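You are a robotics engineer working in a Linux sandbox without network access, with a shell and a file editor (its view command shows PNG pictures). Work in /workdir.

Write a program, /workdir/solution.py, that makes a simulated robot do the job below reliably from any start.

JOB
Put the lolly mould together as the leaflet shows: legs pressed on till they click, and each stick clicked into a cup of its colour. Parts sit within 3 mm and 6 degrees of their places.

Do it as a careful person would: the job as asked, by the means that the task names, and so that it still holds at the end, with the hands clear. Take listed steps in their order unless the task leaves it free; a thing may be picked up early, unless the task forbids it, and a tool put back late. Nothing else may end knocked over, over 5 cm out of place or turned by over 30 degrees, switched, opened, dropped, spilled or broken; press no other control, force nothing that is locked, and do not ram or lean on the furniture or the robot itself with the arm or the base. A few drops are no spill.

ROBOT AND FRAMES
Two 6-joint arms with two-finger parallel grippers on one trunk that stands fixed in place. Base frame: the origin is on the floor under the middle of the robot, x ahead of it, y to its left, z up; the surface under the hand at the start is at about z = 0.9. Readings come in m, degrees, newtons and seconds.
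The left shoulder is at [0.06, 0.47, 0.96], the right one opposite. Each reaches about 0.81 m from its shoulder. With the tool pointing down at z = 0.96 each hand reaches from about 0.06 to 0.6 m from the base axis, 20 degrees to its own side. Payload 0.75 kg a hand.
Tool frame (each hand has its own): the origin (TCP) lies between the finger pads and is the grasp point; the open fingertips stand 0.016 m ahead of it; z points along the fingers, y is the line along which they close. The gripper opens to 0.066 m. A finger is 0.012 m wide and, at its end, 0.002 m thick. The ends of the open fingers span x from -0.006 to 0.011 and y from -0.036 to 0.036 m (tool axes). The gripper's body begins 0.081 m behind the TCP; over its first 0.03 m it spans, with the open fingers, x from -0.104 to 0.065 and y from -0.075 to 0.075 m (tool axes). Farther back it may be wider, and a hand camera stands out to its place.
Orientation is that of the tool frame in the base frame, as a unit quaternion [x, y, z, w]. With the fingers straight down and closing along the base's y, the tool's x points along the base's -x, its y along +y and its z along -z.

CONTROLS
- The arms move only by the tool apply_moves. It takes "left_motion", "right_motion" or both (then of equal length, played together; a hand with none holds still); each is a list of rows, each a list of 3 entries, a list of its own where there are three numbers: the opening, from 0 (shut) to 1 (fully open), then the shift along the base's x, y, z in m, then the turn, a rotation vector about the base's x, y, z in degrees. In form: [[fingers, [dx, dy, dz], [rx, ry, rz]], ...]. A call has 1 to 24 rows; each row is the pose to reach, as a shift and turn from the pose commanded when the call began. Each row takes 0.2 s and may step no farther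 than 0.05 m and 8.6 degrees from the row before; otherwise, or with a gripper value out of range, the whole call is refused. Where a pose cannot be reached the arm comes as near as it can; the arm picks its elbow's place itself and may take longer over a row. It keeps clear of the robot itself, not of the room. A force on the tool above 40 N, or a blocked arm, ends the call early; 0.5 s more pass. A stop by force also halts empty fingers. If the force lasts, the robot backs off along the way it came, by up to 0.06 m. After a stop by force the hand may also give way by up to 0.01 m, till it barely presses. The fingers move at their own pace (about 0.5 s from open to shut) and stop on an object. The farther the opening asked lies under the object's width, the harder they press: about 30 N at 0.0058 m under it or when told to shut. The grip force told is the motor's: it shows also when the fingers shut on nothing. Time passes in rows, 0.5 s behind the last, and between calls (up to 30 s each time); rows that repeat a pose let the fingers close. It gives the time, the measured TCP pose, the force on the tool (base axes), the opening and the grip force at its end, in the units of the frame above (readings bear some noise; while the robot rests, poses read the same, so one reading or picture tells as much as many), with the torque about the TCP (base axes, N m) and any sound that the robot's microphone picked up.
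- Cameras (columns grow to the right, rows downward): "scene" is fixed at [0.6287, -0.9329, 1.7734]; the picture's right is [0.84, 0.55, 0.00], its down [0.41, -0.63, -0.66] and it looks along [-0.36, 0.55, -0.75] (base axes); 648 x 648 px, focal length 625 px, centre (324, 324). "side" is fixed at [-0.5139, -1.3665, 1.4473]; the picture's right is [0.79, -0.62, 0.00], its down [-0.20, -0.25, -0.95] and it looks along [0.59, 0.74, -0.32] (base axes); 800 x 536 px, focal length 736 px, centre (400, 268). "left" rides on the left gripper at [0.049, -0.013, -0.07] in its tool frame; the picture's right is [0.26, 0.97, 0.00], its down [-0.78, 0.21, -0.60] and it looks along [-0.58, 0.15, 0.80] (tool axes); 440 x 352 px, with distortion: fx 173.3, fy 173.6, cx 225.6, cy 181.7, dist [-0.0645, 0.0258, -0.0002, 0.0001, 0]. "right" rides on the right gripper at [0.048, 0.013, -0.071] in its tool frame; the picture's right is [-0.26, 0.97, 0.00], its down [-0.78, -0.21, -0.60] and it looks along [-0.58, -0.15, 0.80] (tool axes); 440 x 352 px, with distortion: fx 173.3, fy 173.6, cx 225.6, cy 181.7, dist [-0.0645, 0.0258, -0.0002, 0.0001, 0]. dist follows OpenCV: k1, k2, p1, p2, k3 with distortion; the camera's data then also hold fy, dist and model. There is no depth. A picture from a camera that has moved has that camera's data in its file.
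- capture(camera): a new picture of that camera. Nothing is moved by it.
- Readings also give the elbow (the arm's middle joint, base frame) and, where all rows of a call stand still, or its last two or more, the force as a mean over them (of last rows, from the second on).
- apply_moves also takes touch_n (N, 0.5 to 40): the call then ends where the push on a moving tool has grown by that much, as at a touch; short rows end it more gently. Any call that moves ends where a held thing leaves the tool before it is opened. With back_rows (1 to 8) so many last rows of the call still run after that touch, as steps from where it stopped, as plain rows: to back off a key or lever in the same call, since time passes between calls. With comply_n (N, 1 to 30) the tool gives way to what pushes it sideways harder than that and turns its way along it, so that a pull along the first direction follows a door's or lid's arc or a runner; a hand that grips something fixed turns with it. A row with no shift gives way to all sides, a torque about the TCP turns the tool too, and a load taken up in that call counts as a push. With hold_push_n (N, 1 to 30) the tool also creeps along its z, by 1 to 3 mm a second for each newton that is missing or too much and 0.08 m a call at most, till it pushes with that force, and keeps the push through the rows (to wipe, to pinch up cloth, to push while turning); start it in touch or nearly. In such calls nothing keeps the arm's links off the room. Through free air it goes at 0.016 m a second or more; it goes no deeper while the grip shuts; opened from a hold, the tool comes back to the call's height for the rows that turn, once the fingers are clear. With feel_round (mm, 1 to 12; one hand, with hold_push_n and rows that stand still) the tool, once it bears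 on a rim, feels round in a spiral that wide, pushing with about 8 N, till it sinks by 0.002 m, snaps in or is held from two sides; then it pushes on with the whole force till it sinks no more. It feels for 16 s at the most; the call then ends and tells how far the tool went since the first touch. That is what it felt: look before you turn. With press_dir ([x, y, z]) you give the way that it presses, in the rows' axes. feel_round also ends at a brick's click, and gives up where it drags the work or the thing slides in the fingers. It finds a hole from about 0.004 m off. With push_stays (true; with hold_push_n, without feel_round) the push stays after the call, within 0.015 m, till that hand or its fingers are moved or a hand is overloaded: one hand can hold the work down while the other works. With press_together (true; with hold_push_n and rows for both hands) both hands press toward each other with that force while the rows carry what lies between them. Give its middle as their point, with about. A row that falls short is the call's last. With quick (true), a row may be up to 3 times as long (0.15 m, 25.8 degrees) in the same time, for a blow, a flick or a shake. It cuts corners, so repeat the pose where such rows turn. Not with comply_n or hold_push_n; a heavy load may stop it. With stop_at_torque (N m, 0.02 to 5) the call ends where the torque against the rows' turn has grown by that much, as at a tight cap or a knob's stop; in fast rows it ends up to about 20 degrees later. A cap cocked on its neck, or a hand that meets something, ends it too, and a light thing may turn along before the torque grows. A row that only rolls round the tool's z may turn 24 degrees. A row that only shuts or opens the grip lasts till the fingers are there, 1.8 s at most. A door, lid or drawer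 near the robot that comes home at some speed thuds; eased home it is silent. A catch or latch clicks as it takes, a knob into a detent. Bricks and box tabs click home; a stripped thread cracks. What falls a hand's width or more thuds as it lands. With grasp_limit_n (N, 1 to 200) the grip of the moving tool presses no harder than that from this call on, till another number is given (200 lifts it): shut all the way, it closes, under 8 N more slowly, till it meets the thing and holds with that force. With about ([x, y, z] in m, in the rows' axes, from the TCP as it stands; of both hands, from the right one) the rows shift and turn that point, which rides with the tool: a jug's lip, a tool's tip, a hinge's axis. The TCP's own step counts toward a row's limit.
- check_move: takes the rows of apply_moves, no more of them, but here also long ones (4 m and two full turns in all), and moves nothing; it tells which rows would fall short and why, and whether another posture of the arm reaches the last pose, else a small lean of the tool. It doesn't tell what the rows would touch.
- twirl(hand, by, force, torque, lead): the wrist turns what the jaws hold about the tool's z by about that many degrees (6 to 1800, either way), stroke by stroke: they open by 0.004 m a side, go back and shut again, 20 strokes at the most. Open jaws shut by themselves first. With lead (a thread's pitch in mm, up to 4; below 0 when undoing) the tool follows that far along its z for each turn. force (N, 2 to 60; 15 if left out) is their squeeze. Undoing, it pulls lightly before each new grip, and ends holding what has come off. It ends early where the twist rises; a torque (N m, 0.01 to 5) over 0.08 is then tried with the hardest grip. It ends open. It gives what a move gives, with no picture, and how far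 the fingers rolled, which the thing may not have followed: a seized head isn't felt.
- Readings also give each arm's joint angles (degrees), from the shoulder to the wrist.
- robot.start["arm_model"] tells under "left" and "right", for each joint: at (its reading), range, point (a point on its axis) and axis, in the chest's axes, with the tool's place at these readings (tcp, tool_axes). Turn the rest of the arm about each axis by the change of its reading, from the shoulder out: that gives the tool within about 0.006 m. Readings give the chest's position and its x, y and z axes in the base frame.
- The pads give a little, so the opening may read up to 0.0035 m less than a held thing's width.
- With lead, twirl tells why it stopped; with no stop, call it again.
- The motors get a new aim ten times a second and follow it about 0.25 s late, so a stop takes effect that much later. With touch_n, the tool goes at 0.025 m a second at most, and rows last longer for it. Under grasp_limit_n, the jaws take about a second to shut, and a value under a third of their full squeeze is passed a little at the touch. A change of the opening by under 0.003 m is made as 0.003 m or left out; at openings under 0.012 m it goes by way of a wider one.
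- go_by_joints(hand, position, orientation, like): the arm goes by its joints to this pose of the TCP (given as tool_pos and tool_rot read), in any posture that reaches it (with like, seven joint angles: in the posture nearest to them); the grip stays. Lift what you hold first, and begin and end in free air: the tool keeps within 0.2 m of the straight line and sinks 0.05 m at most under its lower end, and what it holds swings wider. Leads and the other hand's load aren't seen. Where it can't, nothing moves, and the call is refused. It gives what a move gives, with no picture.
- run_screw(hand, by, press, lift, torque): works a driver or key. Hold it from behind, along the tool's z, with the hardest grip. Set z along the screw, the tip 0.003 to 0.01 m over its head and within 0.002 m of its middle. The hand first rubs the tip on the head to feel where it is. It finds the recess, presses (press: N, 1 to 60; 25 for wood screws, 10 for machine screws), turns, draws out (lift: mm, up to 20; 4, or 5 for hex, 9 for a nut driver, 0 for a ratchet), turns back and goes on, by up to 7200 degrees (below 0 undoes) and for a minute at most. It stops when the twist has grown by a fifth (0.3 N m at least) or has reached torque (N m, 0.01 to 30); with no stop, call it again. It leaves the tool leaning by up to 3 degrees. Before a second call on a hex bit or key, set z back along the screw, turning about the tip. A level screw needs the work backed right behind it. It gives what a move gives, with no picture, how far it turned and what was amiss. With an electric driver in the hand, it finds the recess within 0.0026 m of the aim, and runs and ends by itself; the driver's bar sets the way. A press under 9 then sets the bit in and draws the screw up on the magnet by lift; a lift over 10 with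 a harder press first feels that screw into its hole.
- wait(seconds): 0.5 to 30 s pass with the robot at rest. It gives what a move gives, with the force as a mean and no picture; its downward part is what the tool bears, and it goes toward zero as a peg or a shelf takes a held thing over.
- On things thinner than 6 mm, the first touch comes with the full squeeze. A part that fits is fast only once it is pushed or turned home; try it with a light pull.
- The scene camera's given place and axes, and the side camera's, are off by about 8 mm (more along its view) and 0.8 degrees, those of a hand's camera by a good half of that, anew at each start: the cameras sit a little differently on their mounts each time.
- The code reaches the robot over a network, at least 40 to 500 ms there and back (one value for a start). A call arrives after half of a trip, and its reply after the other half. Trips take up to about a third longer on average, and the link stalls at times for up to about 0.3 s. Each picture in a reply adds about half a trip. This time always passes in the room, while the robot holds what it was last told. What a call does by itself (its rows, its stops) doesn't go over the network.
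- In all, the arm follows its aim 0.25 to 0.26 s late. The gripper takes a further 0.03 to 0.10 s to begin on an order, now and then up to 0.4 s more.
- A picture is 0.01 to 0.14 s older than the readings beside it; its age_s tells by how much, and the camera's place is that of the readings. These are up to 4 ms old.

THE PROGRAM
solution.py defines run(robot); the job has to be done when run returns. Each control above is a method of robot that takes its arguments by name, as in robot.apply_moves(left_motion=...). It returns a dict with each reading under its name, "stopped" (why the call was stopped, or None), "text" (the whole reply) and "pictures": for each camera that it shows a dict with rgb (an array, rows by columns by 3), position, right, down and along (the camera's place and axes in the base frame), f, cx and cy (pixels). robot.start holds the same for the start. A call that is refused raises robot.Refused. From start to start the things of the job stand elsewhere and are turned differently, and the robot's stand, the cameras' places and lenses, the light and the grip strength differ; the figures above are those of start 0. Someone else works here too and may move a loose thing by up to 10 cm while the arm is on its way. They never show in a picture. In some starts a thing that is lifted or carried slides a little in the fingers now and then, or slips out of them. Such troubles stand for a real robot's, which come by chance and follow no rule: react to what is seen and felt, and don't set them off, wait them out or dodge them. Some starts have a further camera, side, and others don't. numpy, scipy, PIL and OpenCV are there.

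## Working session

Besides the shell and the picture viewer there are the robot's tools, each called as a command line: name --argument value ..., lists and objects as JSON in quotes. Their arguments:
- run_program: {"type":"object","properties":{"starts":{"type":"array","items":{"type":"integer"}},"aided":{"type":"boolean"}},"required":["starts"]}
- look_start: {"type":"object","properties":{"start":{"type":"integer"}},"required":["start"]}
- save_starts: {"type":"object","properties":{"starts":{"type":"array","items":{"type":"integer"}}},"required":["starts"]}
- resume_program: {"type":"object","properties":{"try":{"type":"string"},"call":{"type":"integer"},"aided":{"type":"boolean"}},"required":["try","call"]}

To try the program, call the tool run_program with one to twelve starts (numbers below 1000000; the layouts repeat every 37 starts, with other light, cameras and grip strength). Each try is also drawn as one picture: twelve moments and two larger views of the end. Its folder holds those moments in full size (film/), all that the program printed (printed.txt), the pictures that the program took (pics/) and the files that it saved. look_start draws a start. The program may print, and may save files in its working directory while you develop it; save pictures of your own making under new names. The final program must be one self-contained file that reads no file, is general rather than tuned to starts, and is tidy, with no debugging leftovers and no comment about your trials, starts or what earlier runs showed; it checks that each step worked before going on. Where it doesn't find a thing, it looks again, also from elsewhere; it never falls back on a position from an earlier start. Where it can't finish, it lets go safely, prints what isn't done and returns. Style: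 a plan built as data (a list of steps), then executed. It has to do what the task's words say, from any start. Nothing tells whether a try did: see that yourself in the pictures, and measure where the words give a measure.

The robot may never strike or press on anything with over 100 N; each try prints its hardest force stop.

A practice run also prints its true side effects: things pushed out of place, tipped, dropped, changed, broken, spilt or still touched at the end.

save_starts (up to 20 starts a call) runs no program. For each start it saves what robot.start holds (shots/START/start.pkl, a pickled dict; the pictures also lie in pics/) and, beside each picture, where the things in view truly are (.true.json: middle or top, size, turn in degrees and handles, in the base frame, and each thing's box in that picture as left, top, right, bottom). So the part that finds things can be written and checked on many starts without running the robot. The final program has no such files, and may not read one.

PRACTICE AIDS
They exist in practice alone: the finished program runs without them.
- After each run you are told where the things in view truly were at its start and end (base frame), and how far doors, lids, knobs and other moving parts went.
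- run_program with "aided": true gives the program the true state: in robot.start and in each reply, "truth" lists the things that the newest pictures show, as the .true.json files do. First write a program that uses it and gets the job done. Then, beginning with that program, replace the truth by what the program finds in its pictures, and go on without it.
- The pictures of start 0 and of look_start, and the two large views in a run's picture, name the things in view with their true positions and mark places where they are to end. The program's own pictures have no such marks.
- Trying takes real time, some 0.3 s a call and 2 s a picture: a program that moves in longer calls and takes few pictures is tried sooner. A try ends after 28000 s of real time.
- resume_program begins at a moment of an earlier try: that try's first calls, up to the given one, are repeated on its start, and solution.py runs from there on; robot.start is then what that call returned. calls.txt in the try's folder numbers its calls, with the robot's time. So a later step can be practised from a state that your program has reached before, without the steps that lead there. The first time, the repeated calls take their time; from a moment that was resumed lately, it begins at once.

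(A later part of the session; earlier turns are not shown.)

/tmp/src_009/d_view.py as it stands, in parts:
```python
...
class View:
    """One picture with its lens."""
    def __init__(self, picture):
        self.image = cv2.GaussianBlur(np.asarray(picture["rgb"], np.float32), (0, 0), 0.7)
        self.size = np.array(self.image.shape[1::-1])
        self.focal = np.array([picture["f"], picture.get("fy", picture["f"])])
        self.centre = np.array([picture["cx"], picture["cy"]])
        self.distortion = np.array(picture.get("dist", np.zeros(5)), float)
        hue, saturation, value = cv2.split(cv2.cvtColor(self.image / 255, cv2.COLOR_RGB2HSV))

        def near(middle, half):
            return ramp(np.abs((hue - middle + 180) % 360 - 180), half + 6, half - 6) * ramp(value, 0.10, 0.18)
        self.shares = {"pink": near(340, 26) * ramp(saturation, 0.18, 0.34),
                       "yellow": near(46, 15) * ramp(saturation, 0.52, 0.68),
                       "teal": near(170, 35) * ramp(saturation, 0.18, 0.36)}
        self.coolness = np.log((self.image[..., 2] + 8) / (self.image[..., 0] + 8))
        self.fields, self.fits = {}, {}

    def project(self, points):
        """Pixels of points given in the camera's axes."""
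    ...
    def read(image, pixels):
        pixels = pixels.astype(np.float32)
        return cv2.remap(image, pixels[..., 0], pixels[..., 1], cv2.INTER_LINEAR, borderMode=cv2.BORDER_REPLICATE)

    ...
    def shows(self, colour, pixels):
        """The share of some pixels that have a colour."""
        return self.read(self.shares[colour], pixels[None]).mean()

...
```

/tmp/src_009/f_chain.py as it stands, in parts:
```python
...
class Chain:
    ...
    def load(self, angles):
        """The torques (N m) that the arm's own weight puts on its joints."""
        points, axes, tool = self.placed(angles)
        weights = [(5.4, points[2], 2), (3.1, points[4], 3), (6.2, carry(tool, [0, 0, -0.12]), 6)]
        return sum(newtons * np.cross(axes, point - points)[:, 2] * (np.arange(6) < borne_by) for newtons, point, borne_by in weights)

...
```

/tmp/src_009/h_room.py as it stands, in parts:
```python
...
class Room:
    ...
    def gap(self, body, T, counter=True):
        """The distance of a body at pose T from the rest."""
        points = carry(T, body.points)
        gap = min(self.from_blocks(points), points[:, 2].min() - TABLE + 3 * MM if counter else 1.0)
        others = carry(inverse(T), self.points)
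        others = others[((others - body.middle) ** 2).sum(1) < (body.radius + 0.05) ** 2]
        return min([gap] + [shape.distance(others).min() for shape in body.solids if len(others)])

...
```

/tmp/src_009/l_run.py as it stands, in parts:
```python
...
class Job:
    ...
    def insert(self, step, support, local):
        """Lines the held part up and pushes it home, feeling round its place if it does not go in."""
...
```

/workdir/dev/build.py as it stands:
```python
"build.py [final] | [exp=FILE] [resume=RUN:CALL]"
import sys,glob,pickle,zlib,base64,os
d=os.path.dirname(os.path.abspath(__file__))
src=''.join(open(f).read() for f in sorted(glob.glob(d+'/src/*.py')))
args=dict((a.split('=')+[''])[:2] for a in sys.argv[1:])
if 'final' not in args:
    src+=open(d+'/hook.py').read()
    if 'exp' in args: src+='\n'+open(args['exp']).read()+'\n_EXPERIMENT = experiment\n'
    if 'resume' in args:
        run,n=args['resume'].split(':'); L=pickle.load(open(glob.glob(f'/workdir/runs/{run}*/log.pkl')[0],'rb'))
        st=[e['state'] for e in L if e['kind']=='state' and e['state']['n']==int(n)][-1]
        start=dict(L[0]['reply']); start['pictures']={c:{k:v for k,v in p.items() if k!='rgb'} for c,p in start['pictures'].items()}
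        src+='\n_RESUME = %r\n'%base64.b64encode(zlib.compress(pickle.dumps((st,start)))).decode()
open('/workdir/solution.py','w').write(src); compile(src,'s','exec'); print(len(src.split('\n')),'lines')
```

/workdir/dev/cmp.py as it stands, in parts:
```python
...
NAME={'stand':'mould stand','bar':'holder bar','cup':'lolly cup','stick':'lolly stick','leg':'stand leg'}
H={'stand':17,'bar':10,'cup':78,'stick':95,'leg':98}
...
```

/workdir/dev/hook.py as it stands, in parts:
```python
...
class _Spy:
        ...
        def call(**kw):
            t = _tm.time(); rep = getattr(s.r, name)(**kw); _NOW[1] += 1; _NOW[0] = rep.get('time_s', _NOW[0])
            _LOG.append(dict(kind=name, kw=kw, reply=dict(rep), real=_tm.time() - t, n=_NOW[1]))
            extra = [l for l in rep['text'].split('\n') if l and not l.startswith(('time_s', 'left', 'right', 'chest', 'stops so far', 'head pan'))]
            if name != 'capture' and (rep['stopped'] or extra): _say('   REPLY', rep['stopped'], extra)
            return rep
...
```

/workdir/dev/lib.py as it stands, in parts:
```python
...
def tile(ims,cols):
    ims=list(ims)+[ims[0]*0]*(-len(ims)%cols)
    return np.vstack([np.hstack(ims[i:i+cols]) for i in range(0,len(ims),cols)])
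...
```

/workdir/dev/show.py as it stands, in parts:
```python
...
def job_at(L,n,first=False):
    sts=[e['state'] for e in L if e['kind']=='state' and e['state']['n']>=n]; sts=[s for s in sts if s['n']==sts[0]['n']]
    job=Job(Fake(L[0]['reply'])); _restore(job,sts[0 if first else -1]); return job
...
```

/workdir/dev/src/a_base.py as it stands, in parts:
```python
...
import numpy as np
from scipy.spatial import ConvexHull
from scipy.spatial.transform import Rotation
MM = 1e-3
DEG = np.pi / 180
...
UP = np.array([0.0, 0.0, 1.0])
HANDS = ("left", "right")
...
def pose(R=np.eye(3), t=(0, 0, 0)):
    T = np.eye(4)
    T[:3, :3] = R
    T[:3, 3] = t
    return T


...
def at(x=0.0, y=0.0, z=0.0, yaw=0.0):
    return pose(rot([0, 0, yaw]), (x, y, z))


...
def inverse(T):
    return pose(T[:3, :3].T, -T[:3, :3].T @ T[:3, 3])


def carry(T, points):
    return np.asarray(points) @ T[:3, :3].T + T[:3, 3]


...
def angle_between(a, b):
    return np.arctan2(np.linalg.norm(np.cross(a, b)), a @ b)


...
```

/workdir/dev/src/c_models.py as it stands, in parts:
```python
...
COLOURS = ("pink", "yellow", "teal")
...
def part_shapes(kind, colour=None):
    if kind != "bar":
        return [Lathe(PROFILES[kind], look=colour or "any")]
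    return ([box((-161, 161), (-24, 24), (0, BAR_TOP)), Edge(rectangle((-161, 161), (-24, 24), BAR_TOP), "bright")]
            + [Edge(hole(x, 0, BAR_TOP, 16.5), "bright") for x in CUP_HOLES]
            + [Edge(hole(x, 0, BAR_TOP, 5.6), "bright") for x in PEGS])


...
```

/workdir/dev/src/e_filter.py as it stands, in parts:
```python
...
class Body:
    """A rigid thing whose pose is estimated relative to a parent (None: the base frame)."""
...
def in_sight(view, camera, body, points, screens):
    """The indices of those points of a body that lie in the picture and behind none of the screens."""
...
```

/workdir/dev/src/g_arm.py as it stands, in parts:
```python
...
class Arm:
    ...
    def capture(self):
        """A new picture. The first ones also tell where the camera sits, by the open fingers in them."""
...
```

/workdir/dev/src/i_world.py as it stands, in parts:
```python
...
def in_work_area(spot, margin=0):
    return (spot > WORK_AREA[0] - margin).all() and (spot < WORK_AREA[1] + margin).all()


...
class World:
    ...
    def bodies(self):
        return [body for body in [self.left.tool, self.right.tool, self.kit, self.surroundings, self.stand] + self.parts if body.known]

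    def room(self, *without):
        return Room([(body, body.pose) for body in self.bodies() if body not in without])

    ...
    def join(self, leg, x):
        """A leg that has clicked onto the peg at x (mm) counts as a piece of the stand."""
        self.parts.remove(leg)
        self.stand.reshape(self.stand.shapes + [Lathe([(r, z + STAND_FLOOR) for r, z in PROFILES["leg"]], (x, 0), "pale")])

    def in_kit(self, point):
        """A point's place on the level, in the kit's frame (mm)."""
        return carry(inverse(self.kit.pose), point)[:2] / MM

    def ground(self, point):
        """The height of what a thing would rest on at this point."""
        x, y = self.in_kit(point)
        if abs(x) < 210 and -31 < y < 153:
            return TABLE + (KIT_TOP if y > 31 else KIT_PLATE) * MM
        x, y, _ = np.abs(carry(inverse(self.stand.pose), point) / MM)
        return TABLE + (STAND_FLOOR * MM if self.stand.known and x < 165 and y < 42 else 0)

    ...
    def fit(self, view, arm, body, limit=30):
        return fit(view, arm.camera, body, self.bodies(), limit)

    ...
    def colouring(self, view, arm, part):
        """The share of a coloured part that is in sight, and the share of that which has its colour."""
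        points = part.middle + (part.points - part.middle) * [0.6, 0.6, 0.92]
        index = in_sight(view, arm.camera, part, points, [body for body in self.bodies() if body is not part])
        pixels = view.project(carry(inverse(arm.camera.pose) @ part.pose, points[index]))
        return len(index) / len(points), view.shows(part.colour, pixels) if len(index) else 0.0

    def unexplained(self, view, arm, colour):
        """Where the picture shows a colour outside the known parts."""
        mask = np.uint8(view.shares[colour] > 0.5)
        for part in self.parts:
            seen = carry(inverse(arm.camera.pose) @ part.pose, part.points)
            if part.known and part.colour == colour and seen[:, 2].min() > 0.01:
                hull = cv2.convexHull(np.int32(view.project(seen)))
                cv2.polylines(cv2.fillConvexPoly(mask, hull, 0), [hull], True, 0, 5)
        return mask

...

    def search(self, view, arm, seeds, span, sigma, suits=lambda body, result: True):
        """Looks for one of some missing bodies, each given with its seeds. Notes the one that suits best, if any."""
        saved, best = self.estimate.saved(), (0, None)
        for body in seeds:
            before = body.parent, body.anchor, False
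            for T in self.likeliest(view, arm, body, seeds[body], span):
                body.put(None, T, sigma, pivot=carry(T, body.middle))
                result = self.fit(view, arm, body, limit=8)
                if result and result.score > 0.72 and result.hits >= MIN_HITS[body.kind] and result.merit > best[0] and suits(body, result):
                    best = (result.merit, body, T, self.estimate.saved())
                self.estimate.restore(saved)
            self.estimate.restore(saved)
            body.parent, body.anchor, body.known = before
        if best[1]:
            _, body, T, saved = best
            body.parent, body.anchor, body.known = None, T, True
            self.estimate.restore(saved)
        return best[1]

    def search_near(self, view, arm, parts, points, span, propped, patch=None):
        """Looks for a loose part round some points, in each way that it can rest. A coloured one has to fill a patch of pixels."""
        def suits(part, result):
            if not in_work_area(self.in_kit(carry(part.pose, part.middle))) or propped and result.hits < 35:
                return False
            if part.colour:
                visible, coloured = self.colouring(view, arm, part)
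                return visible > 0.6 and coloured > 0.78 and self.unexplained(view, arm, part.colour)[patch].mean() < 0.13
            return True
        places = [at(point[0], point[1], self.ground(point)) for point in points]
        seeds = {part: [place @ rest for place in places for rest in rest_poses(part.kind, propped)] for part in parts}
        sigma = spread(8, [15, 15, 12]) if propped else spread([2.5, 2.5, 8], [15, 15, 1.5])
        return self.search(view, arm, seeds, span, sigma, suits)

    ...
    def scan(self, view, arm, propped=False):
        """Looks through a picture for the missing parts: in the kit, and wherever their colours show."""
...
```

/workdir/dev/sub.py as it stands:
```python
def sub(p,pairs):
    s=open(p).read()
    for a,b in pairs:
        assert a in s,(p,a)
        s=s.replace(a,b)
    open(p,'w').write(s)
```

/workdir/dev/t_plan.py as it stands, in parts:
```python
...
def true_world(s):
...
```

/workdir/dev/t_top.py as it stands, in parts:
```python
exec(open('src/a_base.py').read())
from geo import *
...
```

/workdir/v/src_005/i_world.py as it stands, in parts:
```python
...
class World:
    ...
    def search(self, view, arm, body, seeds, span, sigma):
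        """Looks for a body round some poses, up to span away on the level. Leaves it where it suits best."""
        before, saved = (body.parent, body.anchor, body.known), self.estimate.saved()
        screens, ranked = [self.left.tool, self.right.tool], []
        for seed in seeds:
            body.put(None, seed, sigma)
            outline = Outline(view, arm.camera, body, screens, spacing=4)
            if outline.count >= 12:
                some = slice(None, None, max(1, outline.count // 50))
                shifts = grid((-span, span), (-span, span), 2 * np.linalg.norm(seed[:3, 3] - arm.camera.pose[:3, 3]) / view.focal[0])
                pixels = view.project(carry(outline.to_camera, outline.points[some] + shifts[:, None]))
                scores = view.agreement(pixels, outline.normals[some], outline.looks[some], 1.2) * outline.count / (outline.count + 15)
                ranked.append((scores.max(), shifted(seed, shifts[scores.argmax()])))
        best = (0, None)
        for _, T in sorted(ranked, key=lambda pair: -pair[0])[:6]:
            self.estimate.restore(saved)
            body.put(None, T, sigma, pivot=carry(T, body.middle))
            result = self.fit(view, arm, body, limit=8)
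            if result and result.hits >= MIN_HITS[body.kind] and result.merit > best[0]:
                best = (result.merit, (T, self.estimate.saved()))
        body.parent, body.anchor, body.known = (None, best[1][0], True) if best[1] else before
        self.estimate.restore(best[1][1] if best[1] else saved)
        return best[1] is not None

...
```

View /workdir/v/a.png

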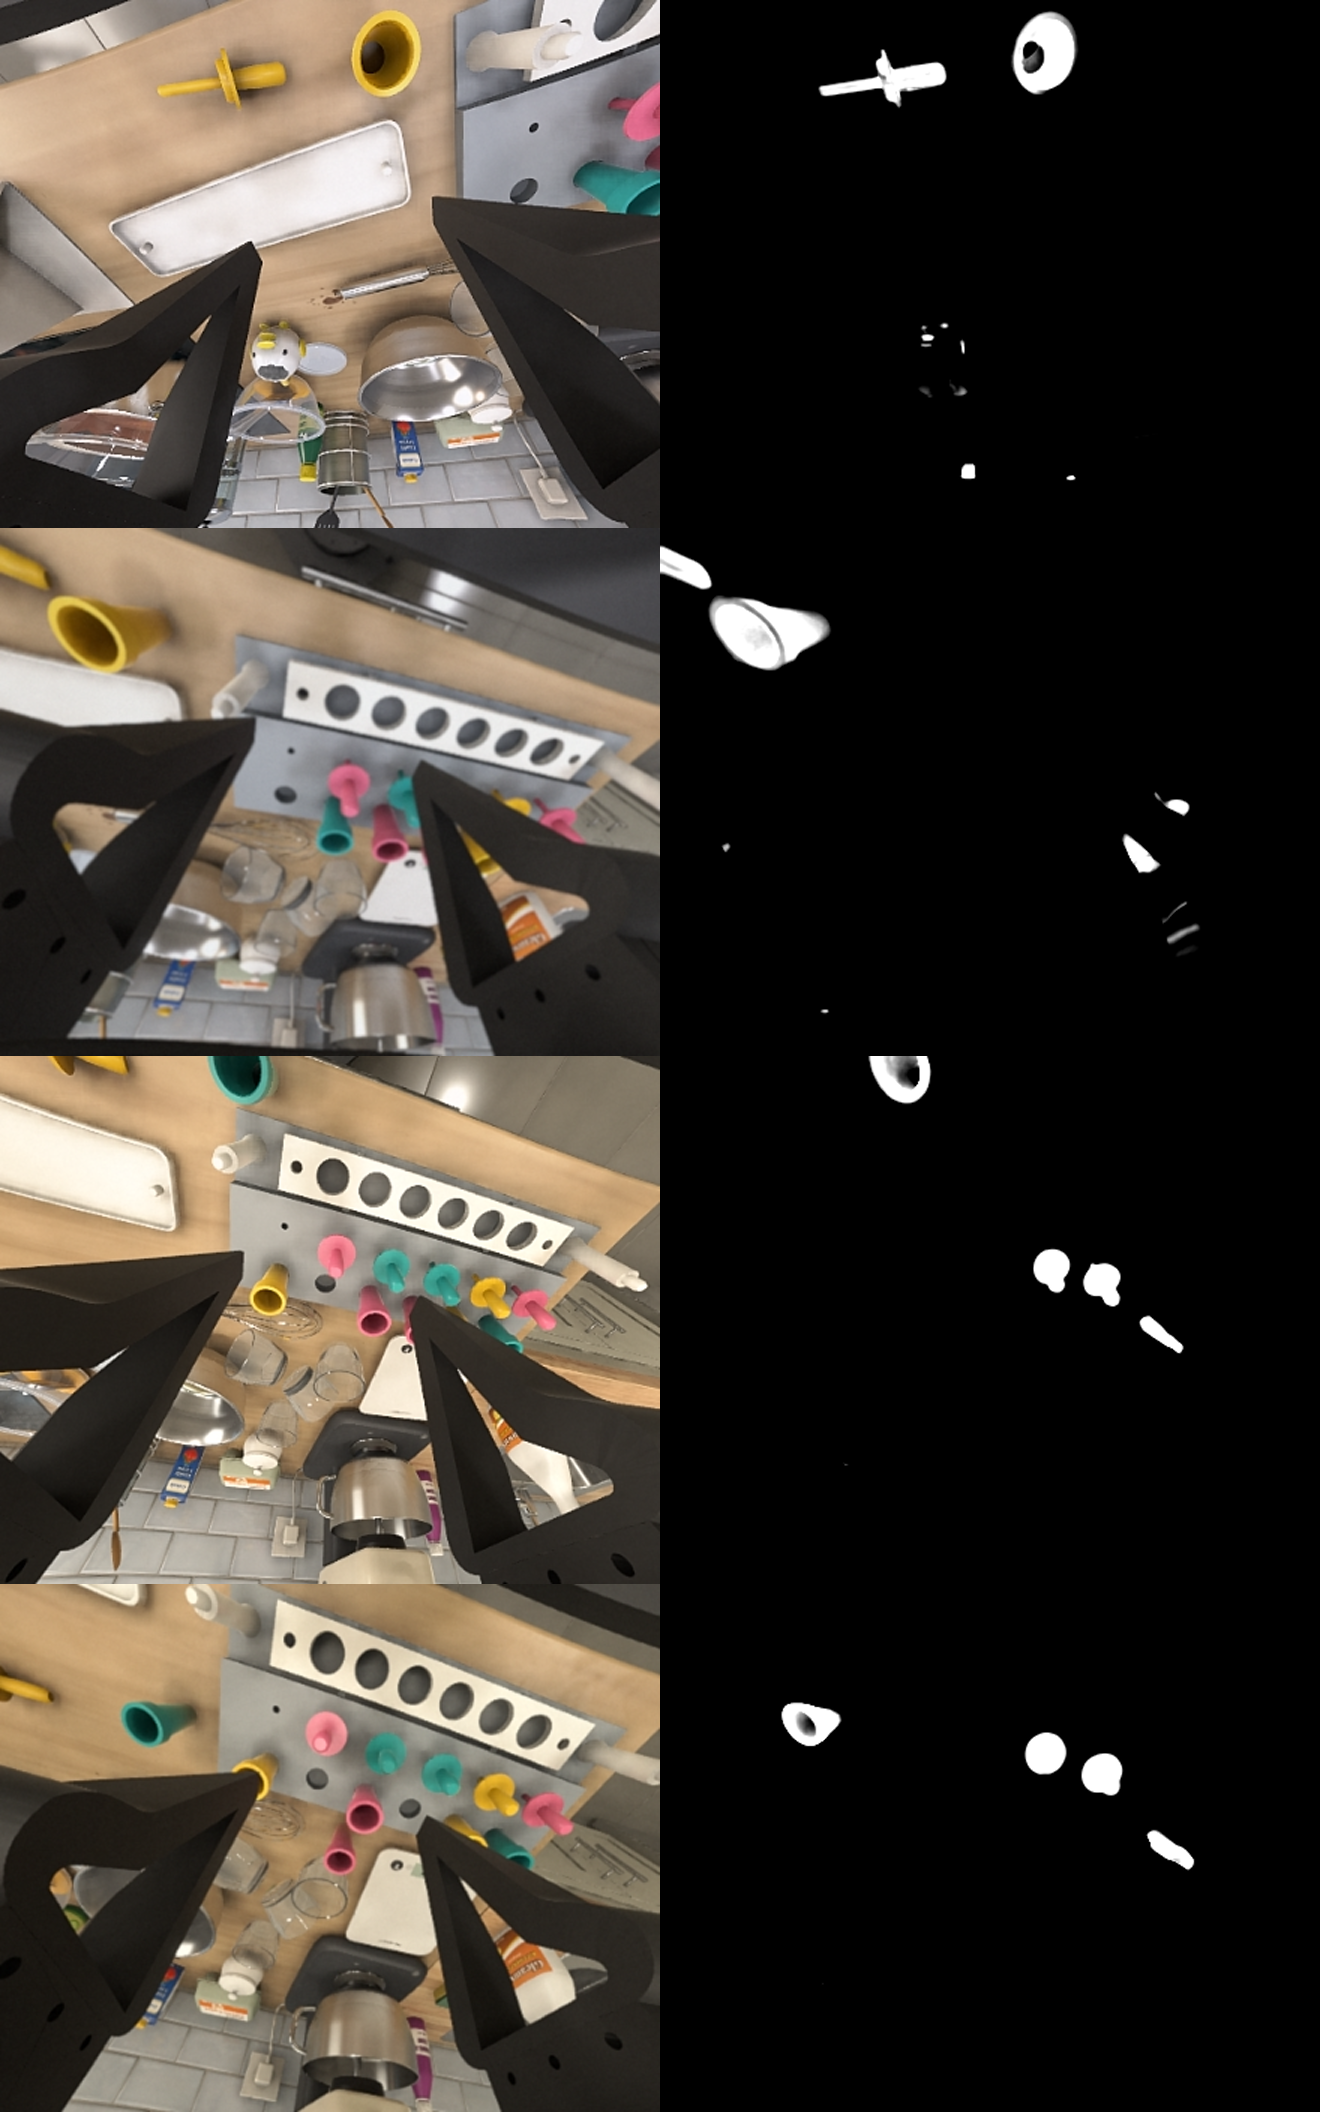

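```bash
cd /workdir/dev; cat > /tmp/sat.py <<'E'
import sys; sys.path.insert(0,'/workdir/dev')
from t_bar import *
from t_plan import true_world
rows=[]
for s in range(37):
    W=true_world(s); d=W.left.robot.start
    for arm in W.arms[:1]:
        p=d['pictures'][arm.hand]; arm.robot.capture=lambda camera:dict(pictures={camera:p})
        v=arm.capture(); r=W.fit(v,arm,W.bar,60) or W.fit(v,arm,W.kit,60)
        hsv=cv2.cvtColor(v.image/255,cv2.COLOR_RGB2HSV); out={}
        if not r: continue
        for c in COLOURS:
            px=[]
            for part in W.parts:
                if part.known and part.colour==c and part.pose[2,2]>.9 and part.kind=='stick' and abs(W.in_kit(part.pose[:3,3])[1]-61)<5:
                    a=np.linspace(0,6.28,24); pts=np.c_[.013*np.cos(a),.013*np.sin(a),0*a+.0553]
                    i=in_sight(v,arm.camera,part,pts,W.bodies()); px.append(v.project(carry(inverse(arm.camera.pose)@part.pose,pts[i])))
            px=np.vstack(px) if px else []
            if len(px)>6: x=np.array([hsv[int(b+.5),int(a+.5)] for a,b in px]); x[:,0]=(x[:,0]+90)%360-90; out[c]=np.median(x,0)
        wood=hsv[(hsv[...,0]>20)&(hsv[...,0]<45)&(hsv[...,1]>.15)&(hsv[...,2]>.4)]
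        print(s,' '.join('%s %.0f %.2f %.2f'%(c[0],*x) for c,x in out.items()),'wood %.0f %.2f'%tuple(np.median(wood,0)[:2]))
E
python3 /tmp/sat.py
```

```text
0 p -17 0.48 0.92 t 180 0.62 0.62 wood 32 0.31
3 p -9 0.51 0.76 y 42 0.81 0.75 t 171 0.60 0.45 wood 32 0.39
4 p -11 0.50 0.84 y 42 0.80 0.80 t 173 0.53 0.54 wood 31 0.35
5 p -8 0.51 0.92 t 169 0.60 0.58 wood 35 0.27
6 y 46 0.80 0.82 t 175 0.61 0.60 wood 37 0.33
7 p -16 0.47 0.89 y 45 0.76 0.89 t 177 0.63 0.57 wood 35 0.32
8 p -10 0.48 1.00 t 170 0.57 0.66 wood 35 0.26
9 p -14 0.48 0.92 y 43 0.78 0.89 t 176 0.51 0.67 wood 33 0.32
10 p -8 0.54 0.80 y 43 0.84 0.91 t 169 0.58 0.56 wood 35 0.30
13 p -14 0.49 0.81 y 46 0.79 0.79 t 175 0.62 0.53 wood 37 0.33
15 p -13 0.52 0.96 y 46 0.82 1.00 t 175 0.60 0.64 wood 33 0.35
17 p -7 0.53 0.74 t 167 0.58 0.43 wood 34 0.35
18 p -11 0.48 0.87 t 171 0.58 0.57 wood 34 0.36
19 p -13 0.49 0.90 y 44 0.79 0.84 t 175 0.51 0.61 wood 35 0.34
20 p -16 0.49 0.91 t 178 0.60 0.62 wood 32 0.32
21 p -13 0.50 0.83 y 44 0.79 0.92 wood 34 0.34
22 p -17 0.50 0.93 y 44 0.77 0.93 t 179 0.62 0.59 wood 32 0.31
25 p -7 0.49 0.90 y 44 0.85 0.89 t 168 0.59 0.59 wood 35 0.31
26 p -13 0.52 0.86 y 44 0.73 0.91 t 175 0.60 0.61 wood 34 0.34
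27 p -10 0.48 1.00 y 43 0.83 0.99 t 168 0.44 0.73 wood 30 0.29
28 p -13 0.52 0.72 y 44 0.82 0.74 t 174 0.56 0.48 wood 33 0.36
30 p -15 0.51 0.88 y 44 0.77 0.93 t 177 0.64 0.57 wood 33 0.33
31 p -5 0.54 0.90 y 40 0.84 0.87 t 164 0.57 0.58 wood 33 0.29
33 y 44 0.82 0.85 t 176 0.58 0.61 wood 33 0.34
34 p -15 0.48 0.91 y 45 0.82 0.86 t 175 0.61 0.61 wood 35 0.33
36 p -8 0.50 0.90 t 169 0.57 0.60 wood 34 0.39
```

```bash
cd /workdir/dev; cat > /tmp/ed.py <<'E'
import sys; sys.path.insert(0,'/workdir/dev')
from sub import sub
sub('src/a_base.py',[('from scipy.spatial import ConvexHull','from scipy.ndimage import binary_fill_holes\nfrom scipy.spatial import ConvexHull')])
sub('src/d_view.py',[
('''        self.coolness = np.log''','''        self.masks = {colour: np.float32(binary_fill_holes(share > 0.4)) for colour, share in self.shares.items()}     # cups are dark inside
        self.coolness = np.log'''),
('return self.read(self.shares[colour], pixels[None]).mean()','return self.read(self.masks[colour], pixels[None]).mean()')])
sub('src/i_world.py',[
('mask = np.uint8(view.shares[colour] > 0.5)','mask = np.uint8(view.masks[colour])'),
('suits=lambda body, result: True):','suits=lambda body, result: result.score > 0.72):'),
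('if result and result.score > 0.72 and result.hits','if result and result.hits'),
('''                return visible > 0.6 and coloured > 0.78 and self.unexplained(view, arm, part.colour)[patch].mean() < 0.13
            return True
''','''                return visible > 0.6 and coloured > 0.82 and self.unexplained(view, arm, part.colour)[patch].mean() < 0.13
            return result.score > 0.72
''')])
E
python3 /tmp/ed.py; cat > t_loose.py <<'E'
"scans all kinds of pictures of runs with the loose parts forgotten and phantom parts missing"
from t_bar import *
import sys
for run in sys.argv[1:]:
    L=load(run); scans={e['state']['n'] for e in L if e['kind']=='state' and e['tag'].startswith('scan')}
    caps=[e for e in L if e['kind']=='capture']; good=0; t0=time.time()
    for k,e in enumerate(caps):
        if e['n'] not in scans and k%5: continue
        W=job_at(L,e['n']).world; arm=W.arms[HANDS.index(e['kw']['camera'])]; view=View(e['reply']['pictures'][arm.hand])
        if not W.kit.known: continue
        for p in W.parts:
            if p.colour and p.parent is None: p.known=False
        W.parts+=[Body(W.estimate,k,part_shapes(k,c),c) for k in('cup','stick') for c in COLOURS]; old={p for p in W.parts if p.known}
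        W.scan(view,arm,True)
        for p in W.parts:
            if p.known and p not in old and p.colour:
                mid=carry(p.pose,[0,0,H[p.kind]*MM/2]); ts=[t for t in e['reply']['truth'] if t['name']==NAME[p.kind]]
                t=min(ts,key=lambda t:np.linalg.norm(mid-t['centre']),default=None); d=np.linalg.norm(mid-t['centre'])/MM if t else 999; dt=angle_between(p.pose[:3,2],UP)/DEG-t['tilt'] if t else 0
                if d<13 and abs(dt)<15: good+=1
                else: print(run,e['n'],'KIT' if p.parent else '',p,'d %.0f dt %.0f'%(d,dt),W.in_kit(mid).round(),'dist %.0f v%.2f f%.2f'%(np.linalg.norm(mid-arm.camera.pose[:3,3])/MM,*W.colouring(view,arm,p)),flush=True)
    print(run,'good',good,'%.0fs'%(time.time()-t0),flush=True)
E
(timeout 570 python3 t_loose.py 009_start51 009_start66 008_start5 > /tmp/l1.txt 2>&1 &) ; timeout 570 python3 t_loose.py 009_start60 009_start73 008_start62 007_start32 > /tmp/l2.txt 2>&1; sleep 5; cat /tmp/l1.txt /tmp/l2.txt
```

```text
009_start51 396  yellow cup d 180 dt 142 [+491.0 +244.0] dist 260 v1.00 f0.94
009_start60 good 5 42s
009_start73 3  pink cup d 13 dt 2 [ +36.0 +191.0] dist 342 v1.00 f0.92
009_start73 good 12 79s
008_start62 good 9 87s
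007_start32 good 14 87s
```

```bash
sleep 100; cat /tmp/l1.txt; cd /workdir/dev; python3 - <<'E'
from t_bar import *
L=load('009_start51'); e=call(L,396); p=e['reply']['pictures']['right']; v=View(p)
im=np.ascontiguousarray(p['rgb'][...,::-1]); sh=np.uint8(np.dstack([v.masks['yellow']]*3)*255)
cv2.imwrite('/workdir/v/a.png',tile([cv2.resize(x,None,fx=2,fy=2,interpolation=cv2.INTER_CUBIC) for x in (im,sh)],2))
E
```

```text
009_start51 396  yellow cup d 180 dt 142 [+491.0 +244.0] dist 260 v1.00 f0.94
009_start51 good 18 334s
```

View /workdir/v/a.png

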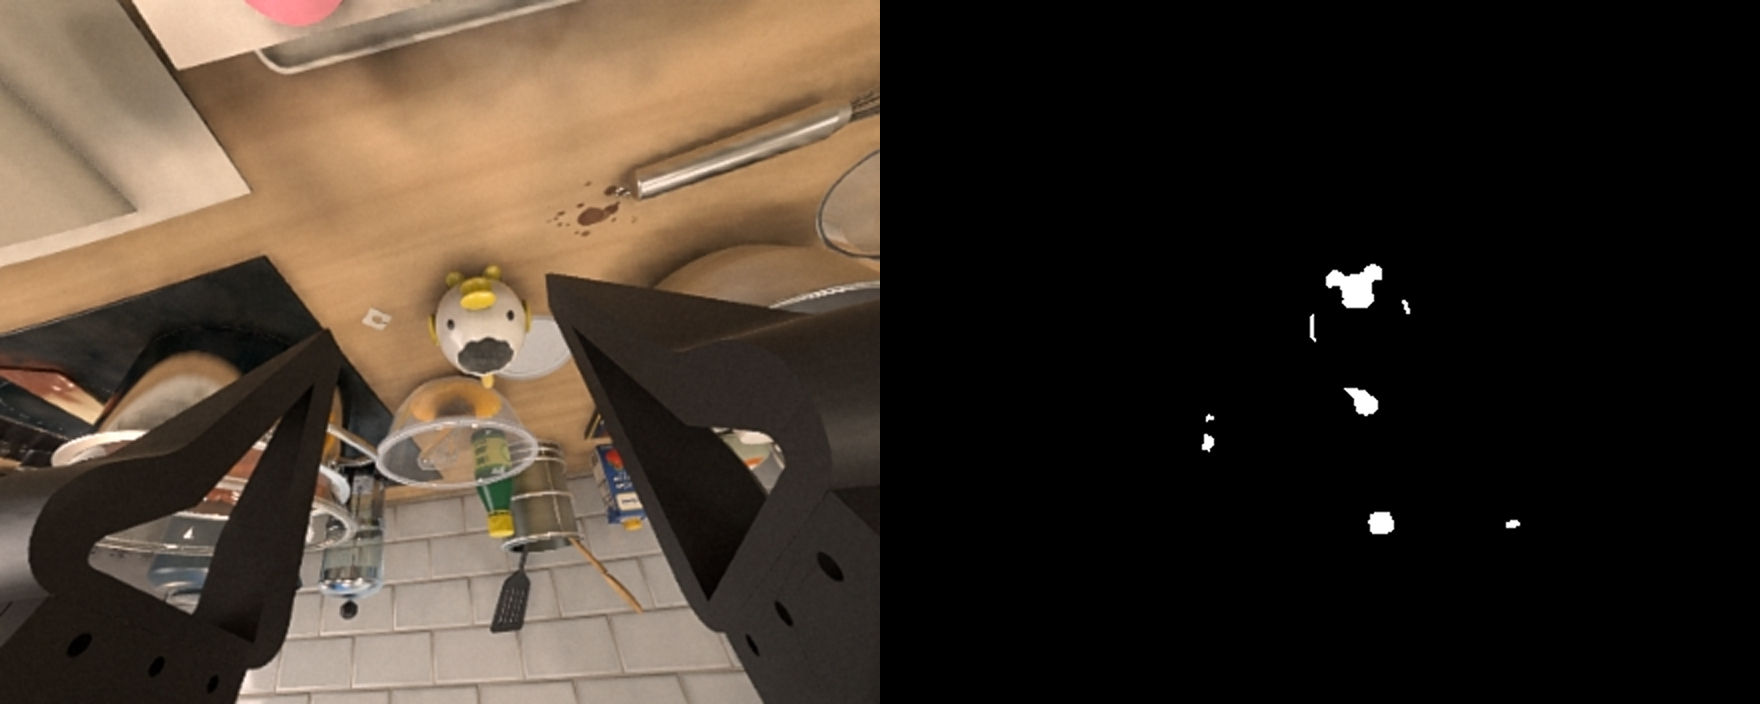

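```bash
cd /workdir/dev; cat > /tmp/ed.py <<'E'
import sys; sys.path.insert(0,'/workdir/dev')
from sub import sub
sub('src/i_world.py',[
('''            if not in_work_area(self.in_kit(carry(part.pose, part.middle))) or propped and result.hits < 35:
                return False
''','''            if not in_work_area(self.in_kit(carry(part.pose, part.middle))):
                return False
            if propped and (result.hits < 35 or props.gap(part, part.pose, False) > 10 * MM):
                return False
'''),
('''        places = [at(point[0], point[1], self.ground(point)) for point in points]
''','''        props = self.room(self.left.tool, self.right.tool, self.surroundings)
        places = [at(point[0], point[1], self.ground(point)) for point in points]
''')])
E
python3 /tmp/ed.py; python3 build.py; grep -n "PUSHED\|off \|watch" /workdir/runs/009_start60/trace.txt | awk '$2>=68 && $2<=118' | cut -d: -f2- | cut -c1-170 | head -80
```

```text
2083 lines
  71   184    watch r bar 0.90/613/0.5 err [ 1.1  0.3 -0.9] [-0.6 -3.4  2.7]  held [ 0.4  0.2 -0.4] [ 1.9 -0.1 -0.7]
  72   184    watch l stand 0.75/186/1.8 kit 1.00/16/0.6 bar 0.86/157/0.8 err [-0.5 -0.6  4.7] [-4.  -4.1  3.1] 
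  72   184    off 3.3 up 47.7 tilt 0.8 [ 0.2 -3.  46.1]
  74   188    watch r bar 0.89/613/0.2 err [ 1.1  0.3 -0.8] [ 0.8 -3.4  3.4]  held [ 0.4  0.2 -0.4] [ 1.9 -0.1 -0.7]
  75   188    watch l stand 0.77/175/1.4 kit 1.00/15/0.6 bar 0.94/155/0.8 err [-0.5 -0.4  4.7] [-4.2 -3.7  2.9] 
  75   188    off 1.5 up 21.2 tilt 0.3 [ 0.6 -1.1 20.8]
  76   191    off 1.2 up 22.2 tilt 0.3 [ 0.8  0.7 21.5]
  78   193    watch r bar 0.90/600/1.4 err [ 0.9  0.4 -0.6] [ 1.7 -3.8  3. ]  held [ 0.5  4.  -0.3] [ 1.6 -0.1 -0.9]
  79   193    watch l stand 0.73/165/1.1 kit 1.00/15/0.5 bar 0.97/151/0.7 err [-0.4 -0.4  4.8] [-4.3 -3.5  3.1] 
  79   193    off 1.4 up 14.9 tilt 3.0 [-0.1  0.3  7.3]
  79   193   PUSHED bar False
  81   197    watch r bar 0.90/620/0.4 err [ 1.   0.5 -0.3] [ 2.1 -4.1  2.9]  held [ 0.5  4.2 -0.4] [ 1.6 -0.1 -0.9]
  82   197    watch l stand 0.77/176/1.3 kit 0.00/10/0.0! bar 0.97/155/0.8 err [-0.4 -0.4  4.7] [-4.4 -3.2  3. ] 
  82   197    off 2.9 up 21.5 tilt 0.3 [ 1.3 -1.5 20.7]
  83   200    off 1.1 up 20.5 tilt 0.2 [-0.5 -0.3 20.1]
  85   202    watch r bar 0.83/601/1.4 err [ 1.   0.6 -0.3] [ 2.4 -4.1  2.3]  held [ 0.6  8.  -0.3] [ 1.3 -0.  -1.1]
  86   202    watch l stand 0.76/163/1.5 bar 0.97/150/1.0 err [-0.4 -0.4  4.7] [-4.5 -3.   3.1] 
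  86   202    off 1.8 up 14.6 tilt 3.0 [ 0.6 -0.4  7. ]
  86   202   PUSHED bar False
  88   206    watch r stand 0.33/227/1.0! kit 0.02/91/2.1! bar 0.84/623/0.6 err [ 1.   0.6 -0.1] [ 2.8 -3.9  2.7]  held [ 0.5  8.2 -0.3] [ 1.2 -0.  -1. ]
  89   206    watch l stand 0.77/176/1.3 bar 0.97/155/1.3 err [-0.4 -0.3  4.7] [-4.5 -2.9  3. ] 
  89   206    off 2.9 up 23.7 tilt 0.2 [ 1.8  0.4 23.7]
  90   210    off 0.9 up 20.6 tilt 0.2 [-0.6 -0.1 20.5]
  92   212    watch r stand 0.28/244/1.0! kit 0.04/95/2.4! bar 0.83/622/0.3 err [ 1.   0.7 -0.1] [ 2.3 -4.1  2. ]  held [ 0.5  8.8 -0.2] [ 1.2 -0.  -1.1]
  93   212    watch l stand 0.77/166/0.9 bar 1.00/156/1.1 err [-0.4 -0.3  4.7] [-4.7 -3.   2.8] 
  93   212    off 3.8 up 14.7 tilt 1.3 [ 2.2 -0.4 13.4]
  93   212   PUSHED bar False
  95   216    watch r stand 0.34/243/0.8! kit 0.04/99/1.7! bar 0.83/623/0.5 err [ 1.   0.7 -0.1] [ 2.8 -4.4  2.4]  held [ 0.5  8.7 -0.2] [ 1.2 -0.  -1. ]
  96   216    watch l stand 0.78/166/0.3 bar 0.98/160/0.6 err [-0.4 -0.3  4.6] [-4.7 -3.   2.8] 
  96   216    off 1.6 up 15.7 tilt 0.9 [-1.1 -0.4 15.3]
  97   220    off 1.4 up 24.3 tilt 0.3 [ 0.9 -0.4 23.6]
  98   221    off 0.8 up 21.2 tilt 0.1 [ 0.6 -0.3 21.1]
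 100   223    watch r stand 0.34/246/1.2! kit 0.04/94/0.3! bar 0.84/623/0.1 err [ 1.   0.7 -0.1] [ 2.9 -4.3  2.3]  held [ 0.5  8.8 -0.2] [ 1.2 -0.  -1.1]
 101   223    watch l stand 0.73/165/0.7 bar 0.99/160/0.5 err [-0.3 -0.3  4.6] [-4.8 -2.9  2.7] 
 101   223    off 2.4 up 15.3 tilt 1.7 [ 1.7  1.2 14.9]
 101   223   PUSHED bar False
 103   227    watch r stand 0.31/247/0.7! kit 0.04/99/1.8! bar 0.83/623/0.5 err [ 1.   0.7 -0. ] [ 3.1 -4.5  2.5]  held [ 0.5  8.7 -0.2] [ 1.2 -0.  -1.1]
 104   227    watch l stand 0.78/163/0.3 bar 0.99/161/0.8 err [-0.3 -0.2  4.6] [-4.8 -2.9  2.7] 
 104   227    off 4.4 up 15.4 tilt 0.4 [-2.9  2.4 15.2]
 105   231    off 1.2 up 23.7 tilt 0.1 [ 0.4 -0.2 23.4]
 107   233    watch r stand 0.33/244/1.1! kit 0.04/95/0.8! bar 0.83/623/0.1 err [ 0.9  0.7 -0.1] [ 3.1 -4.3  2.1]  held [ 0.5  8.8 -0.2] [ 1.2 -0.  -1.1]
 108   233    watch l stand 0.77/167/0.7 bar 1.00/156/0.5 err [-0.3 -0.2  4.6] [-4.8 -2.9  2.7] 
 108   233    off 3.8 up 14.6 tilt 1.8 [ 3.  -0.5 14.6]
 108   233   PUSHED bar False
 110   238    watch r stand 0.30/245/0.6! kit 0.04/96/1.7! bar 0.83/623/0.4 err [ 1.   0.7 -0.1] [ 3.1 -4.5  2.5]  held [ 0.5  8.7 -0.2] [ 1.2 -0.  -1. ]
 111   238    watch l stand 0.77/168/0.3 bar 0.99/155/0.4 err [-0.3 -0.2  4.5] [-4.9 -2.9  2.6] 
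 111   238    off 1.0 up 15.2 tilt 0.4 [-0.4 -0.1 14.9]
 112   242    off 2.0 up 21.9 tilt 0.1 [ 1.6 -0.4 21.8]
 113   243    off 1.2 up 23.1 tilt 0.3 [ 0.9  0.  22.6]
 115   245    watch r stand 0.24/271/1.1! kit 0.04/89/0.6! bar 0.83/606/0.1 err [ 1.   0.8 -0.1] [ 3.2 -4.3  2.3]  held [ 0.5  8.7 -0.2] [ 1.2 -0.  -1.1]
 116   245    watch l stand 0.77/161/0.8 bar 1.00/150/0.7 err [-0.3 -0.2  4.5] [-4.9 -2.8  2.6] 
 116   245    off 1.0 up 1.2 tilt 0.2 [-0.1 -0.9  1.1]
 116   245   PUSHED bar True
```

```bash
cd /workdir/dev; (python3 mock.py 13 29 26 25 > /tmp/m1.txt 2>&1 &); timeout 570 python3 mock.py 14 30 36 32 > /tmp/m2.txt 2>&1; sleep 10; cat /tmp/m1.txt /tmp/m2.txt
```

```text
13 cpu 169 calls 246 pics 76 robot 548 s []
29 cpu 114 calls 235 pics 74 robot 530 s []
26 cpu 142 calls 259 pics 78 robot 576 s []
14 cpu 161 calls 271 pics 82 robot 610 s []
30 cpu 117 calls 247 pics 76 robot 535 s []
36 cpu 116 calls 239 pics 74 robot 534 s []
32 cpu 93 calls 282 pics 84 robot 669 s []
```

```bash
cd /workdir/dev; python3 cmp.py 009_start60 70 120 | cut -c1-110; cat /tmp/m1.txt | tail -1
```

```text
71 r * sta[+3.3 +1.3 +0.7]y-0.5 bar[+4.1 +1.3 +0.2]y-0.5t0.9/1.0 sti[+3.4 +1.8 +0.5]t0.5/0.0 cam [+47.0 +13.3 
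72 l   sta[+2.0 +1.9 +0.7]y-0.1 bar[+4.1 +1.0 -1.2]y+0.4t0.8/1.0 sti[+3.5 +2.0 +0.5]t0.5/0.0 cam [+48.7  -9.0 
74 r * sta[+2.0 +1.9 +0.7]y-0.1 bar[+4.2 +1.7 -1.2]y-0.2t0.1/0.0 sti[+3.5 +2.0 +0.5]t0.5/0.0 cam [+47.0 +13.3 
75 l   sta[+2.3 +2.1 +0.7]y-0.2 bar[+4.8 +0.9 -0.5]y-0.3t0.2/0.0 sti[+3.5 +2.1 +0.5]t0.5/0.0 cam [+48.7  -9.0 
78 r * sta[+2.3 +0.1 +0.7]y-0.2 bar[+4.3 +1.0 -0.9]y-0.4t3.0/3.0 sti[+3.5 +2.1 +0.5]t0.5/0.0 cam [+47.0 +13.3 
79 l   sta[+2.8 +1.1 +0.7]y-0.2 bar[+4.5 +0.6 -1.0]y-0.7t3.0/3.0 sti[+3.6 +2.2 +0.5]t0.5/0.0 cam [+48.7  -9.0 
81 r * sta[+4.8 +0.1 +0.7]y-1.2 bar[+4.2 +0.3 -0.9]y-0.1t0.3/1.0 sti[+3.6 +2.2 +0.5]t0.5/0.0 cam [+47.0 +13.3 
82 l   sta[+2.2 +1.2 +0.7]y-0.7 bar[+4.4 -0.3 -1.6]y-0.1t0.3/1.0 sti[+3.6 +2.4 +0.5]t0.5/0.0 cam [+48.7  -9.0 
85 r * sta[+2.2 +0.2 +0.7]y-0.7 bar[+4.8 -0.4 -0.8]y-0.9t3.0/3.0 sti[+3.6 +2.4 +0.5]t0.5/0.0 cam [+47.0 +13.3 
86 l   sta[+2.2 +1.9 +0.7]y-0.6 bar[+4.6 -0.3 -1.3]y-1.0t3.0/3.0 sti[+3.6 +2.4 +0.5]t0.5/0.0 cam [+48.7  -9.0 
88 r * sta[+4.2 -0.1 +0.7]y-1.6 bar[+5.0 +0.2 -1.7]y-0.1t0.3/1.0 sti[+3.6 +2.4 +0.5]t0.5/0.0 cam [+47.0 +13.3 
89 l   sta[+2.8 +1.2 +0.7]y-0.7 bar[+5.3 -0.2 -0.6]y-0.1t0.3/1.0 sti[+3.7 +2.5 +0.5]t0.5/0.0 cam [+48.7  -9.0 
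92 r * sta[+1.8 +1.2 +0.7]y-0.7 bar[+5.1 -0.7 -1.0]y-0.4t1.3/2.0 sti[+3.7 +2.5 +0.5]t0.5/0.0 cam [+47.0 +13.3 
93 l   sta[+2.6 +1.4 +0.7]y-0.7 bar[+5.4 -0.7 -0.8]y-0.4t1.3/2.0 sti[+3.7 +2.5 +0.5]t0.5/0.0 cam [+48.7  -9.0 
95 r * sta[+2.6 +1.4 +0.7]y-0.7 bar[+5.3 +0.0 -1.1]y-0.8t0.7/0.0 sti[+3.7 +2.5 +0.5]t0.5/0.0 cam [+47.0 +13.3 
96 l   sta[+2.5 +1.5 +0.7]y-0.7 bar[+5.5 -0.1 -1.0]y-0.9t0.8/0.0 sti[+3.7 +2.5 +0.5]t0.5/0.0 cam [+48.7  -9.0 
100 r * sta[+2.5 +1.5 +0.7]y-0.7 bar[+5.6 +0.4 -0.9]y-0.7t1.8/2.0 sti[+3.7 +2.5 +0.5]t0.5/0.0 cam [+47.0 +13.3
101 l   sta[+2.1 +1.4 +0.7]y-0.7 bar[+5.6 +0.4 -1.3]y-0.8t1.8/2.0 sti[+3.7 +2.6 +0.5]t0.5/0.0 cam [+48.7  -9.0
103 r * sta[+2.1 +1.4 +0.7]y-0.7 bar[+5.4 +0.4 -1.3]y-0.2t0.2/0.0 sti[+3.7 +2.6 +0.5]t0.5/0.0 cam [+47.0 +13.3
104 l   sta[+2.1 +1.5 +0.7]y-0.5 bar[+5.4 -0.0 -1.1]y-0.2t0.3/0.0 sti[+3.7 +2.6 +0.5]t0.5/0.0 cam [+48.7  -9.0
107 r * sta[+2.1 +1.5 +0.7]y-0.5 bar[+5.4 -0.6 -1.4]y-0.7t1.9/3.0 sti[+3.7 +2.6 +0.5]t0.5/0.0 cam [+47.0 +13.3
108 l   sta[+2.6 +2.0 +0.7]y-0.5 bar[+5.5 -0.4 -1.7]y-0.8t1.9/3.0 sti[+3.7 +2.6 +0.5]t0.5/0.0 cam [+48.7  -9.0
110 r * sta[+2.6 +2.0 +0.7]y-0.5 bar[+4.7 -0.1 -1.5]y-0.6t0.2/0.0 sti[+3.7 +2.6 +0.5]t0.5/0.0 cam [+47.0 +13.3
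111 l   sta[+2.5 +1.9 +0.7]y-0.5 bar[+4.8 -0.3 -1.4]y-0.7t0.3/0.0 sti[+3.7 +2.6 +0.5]t0.5/0.0 cam [+48.7  -9.0
115 r * sta[+2.5 +1.9 +0.7]y-0.5 bar[+5.1 +0.1 -1.2]y-0.7t0.4/1.0 sti[+3.7 +2.6 +0.5]t0.5/0.0 cam [+47.0 +13.3
116 l   sta[+3.2 +1.6 +0.7]y-0.6 bar[+4.7 -0.3 -1.2]y-0.7t0.3/1.0 sti[+3.7 +2.6 +0.5]t0.5/0.0 cam [+48.7  -9.0
120 r   sta[+3.6 +1.3 +0.7]y-0.5 bar[+3.7 +0.2 -0.3]y-0.2t0.6/0.0 sti[+3.7 +2.5 +0.5]t0.5/0.0 cam [+47.0 +13.3
26 cpu 142 calls 259 pics 78 robot 576 s []
```

```bash
cd /workdir/dev; python3 show.py 009_start60 85 88 89 75 s=2
```

```text
(no output)
```

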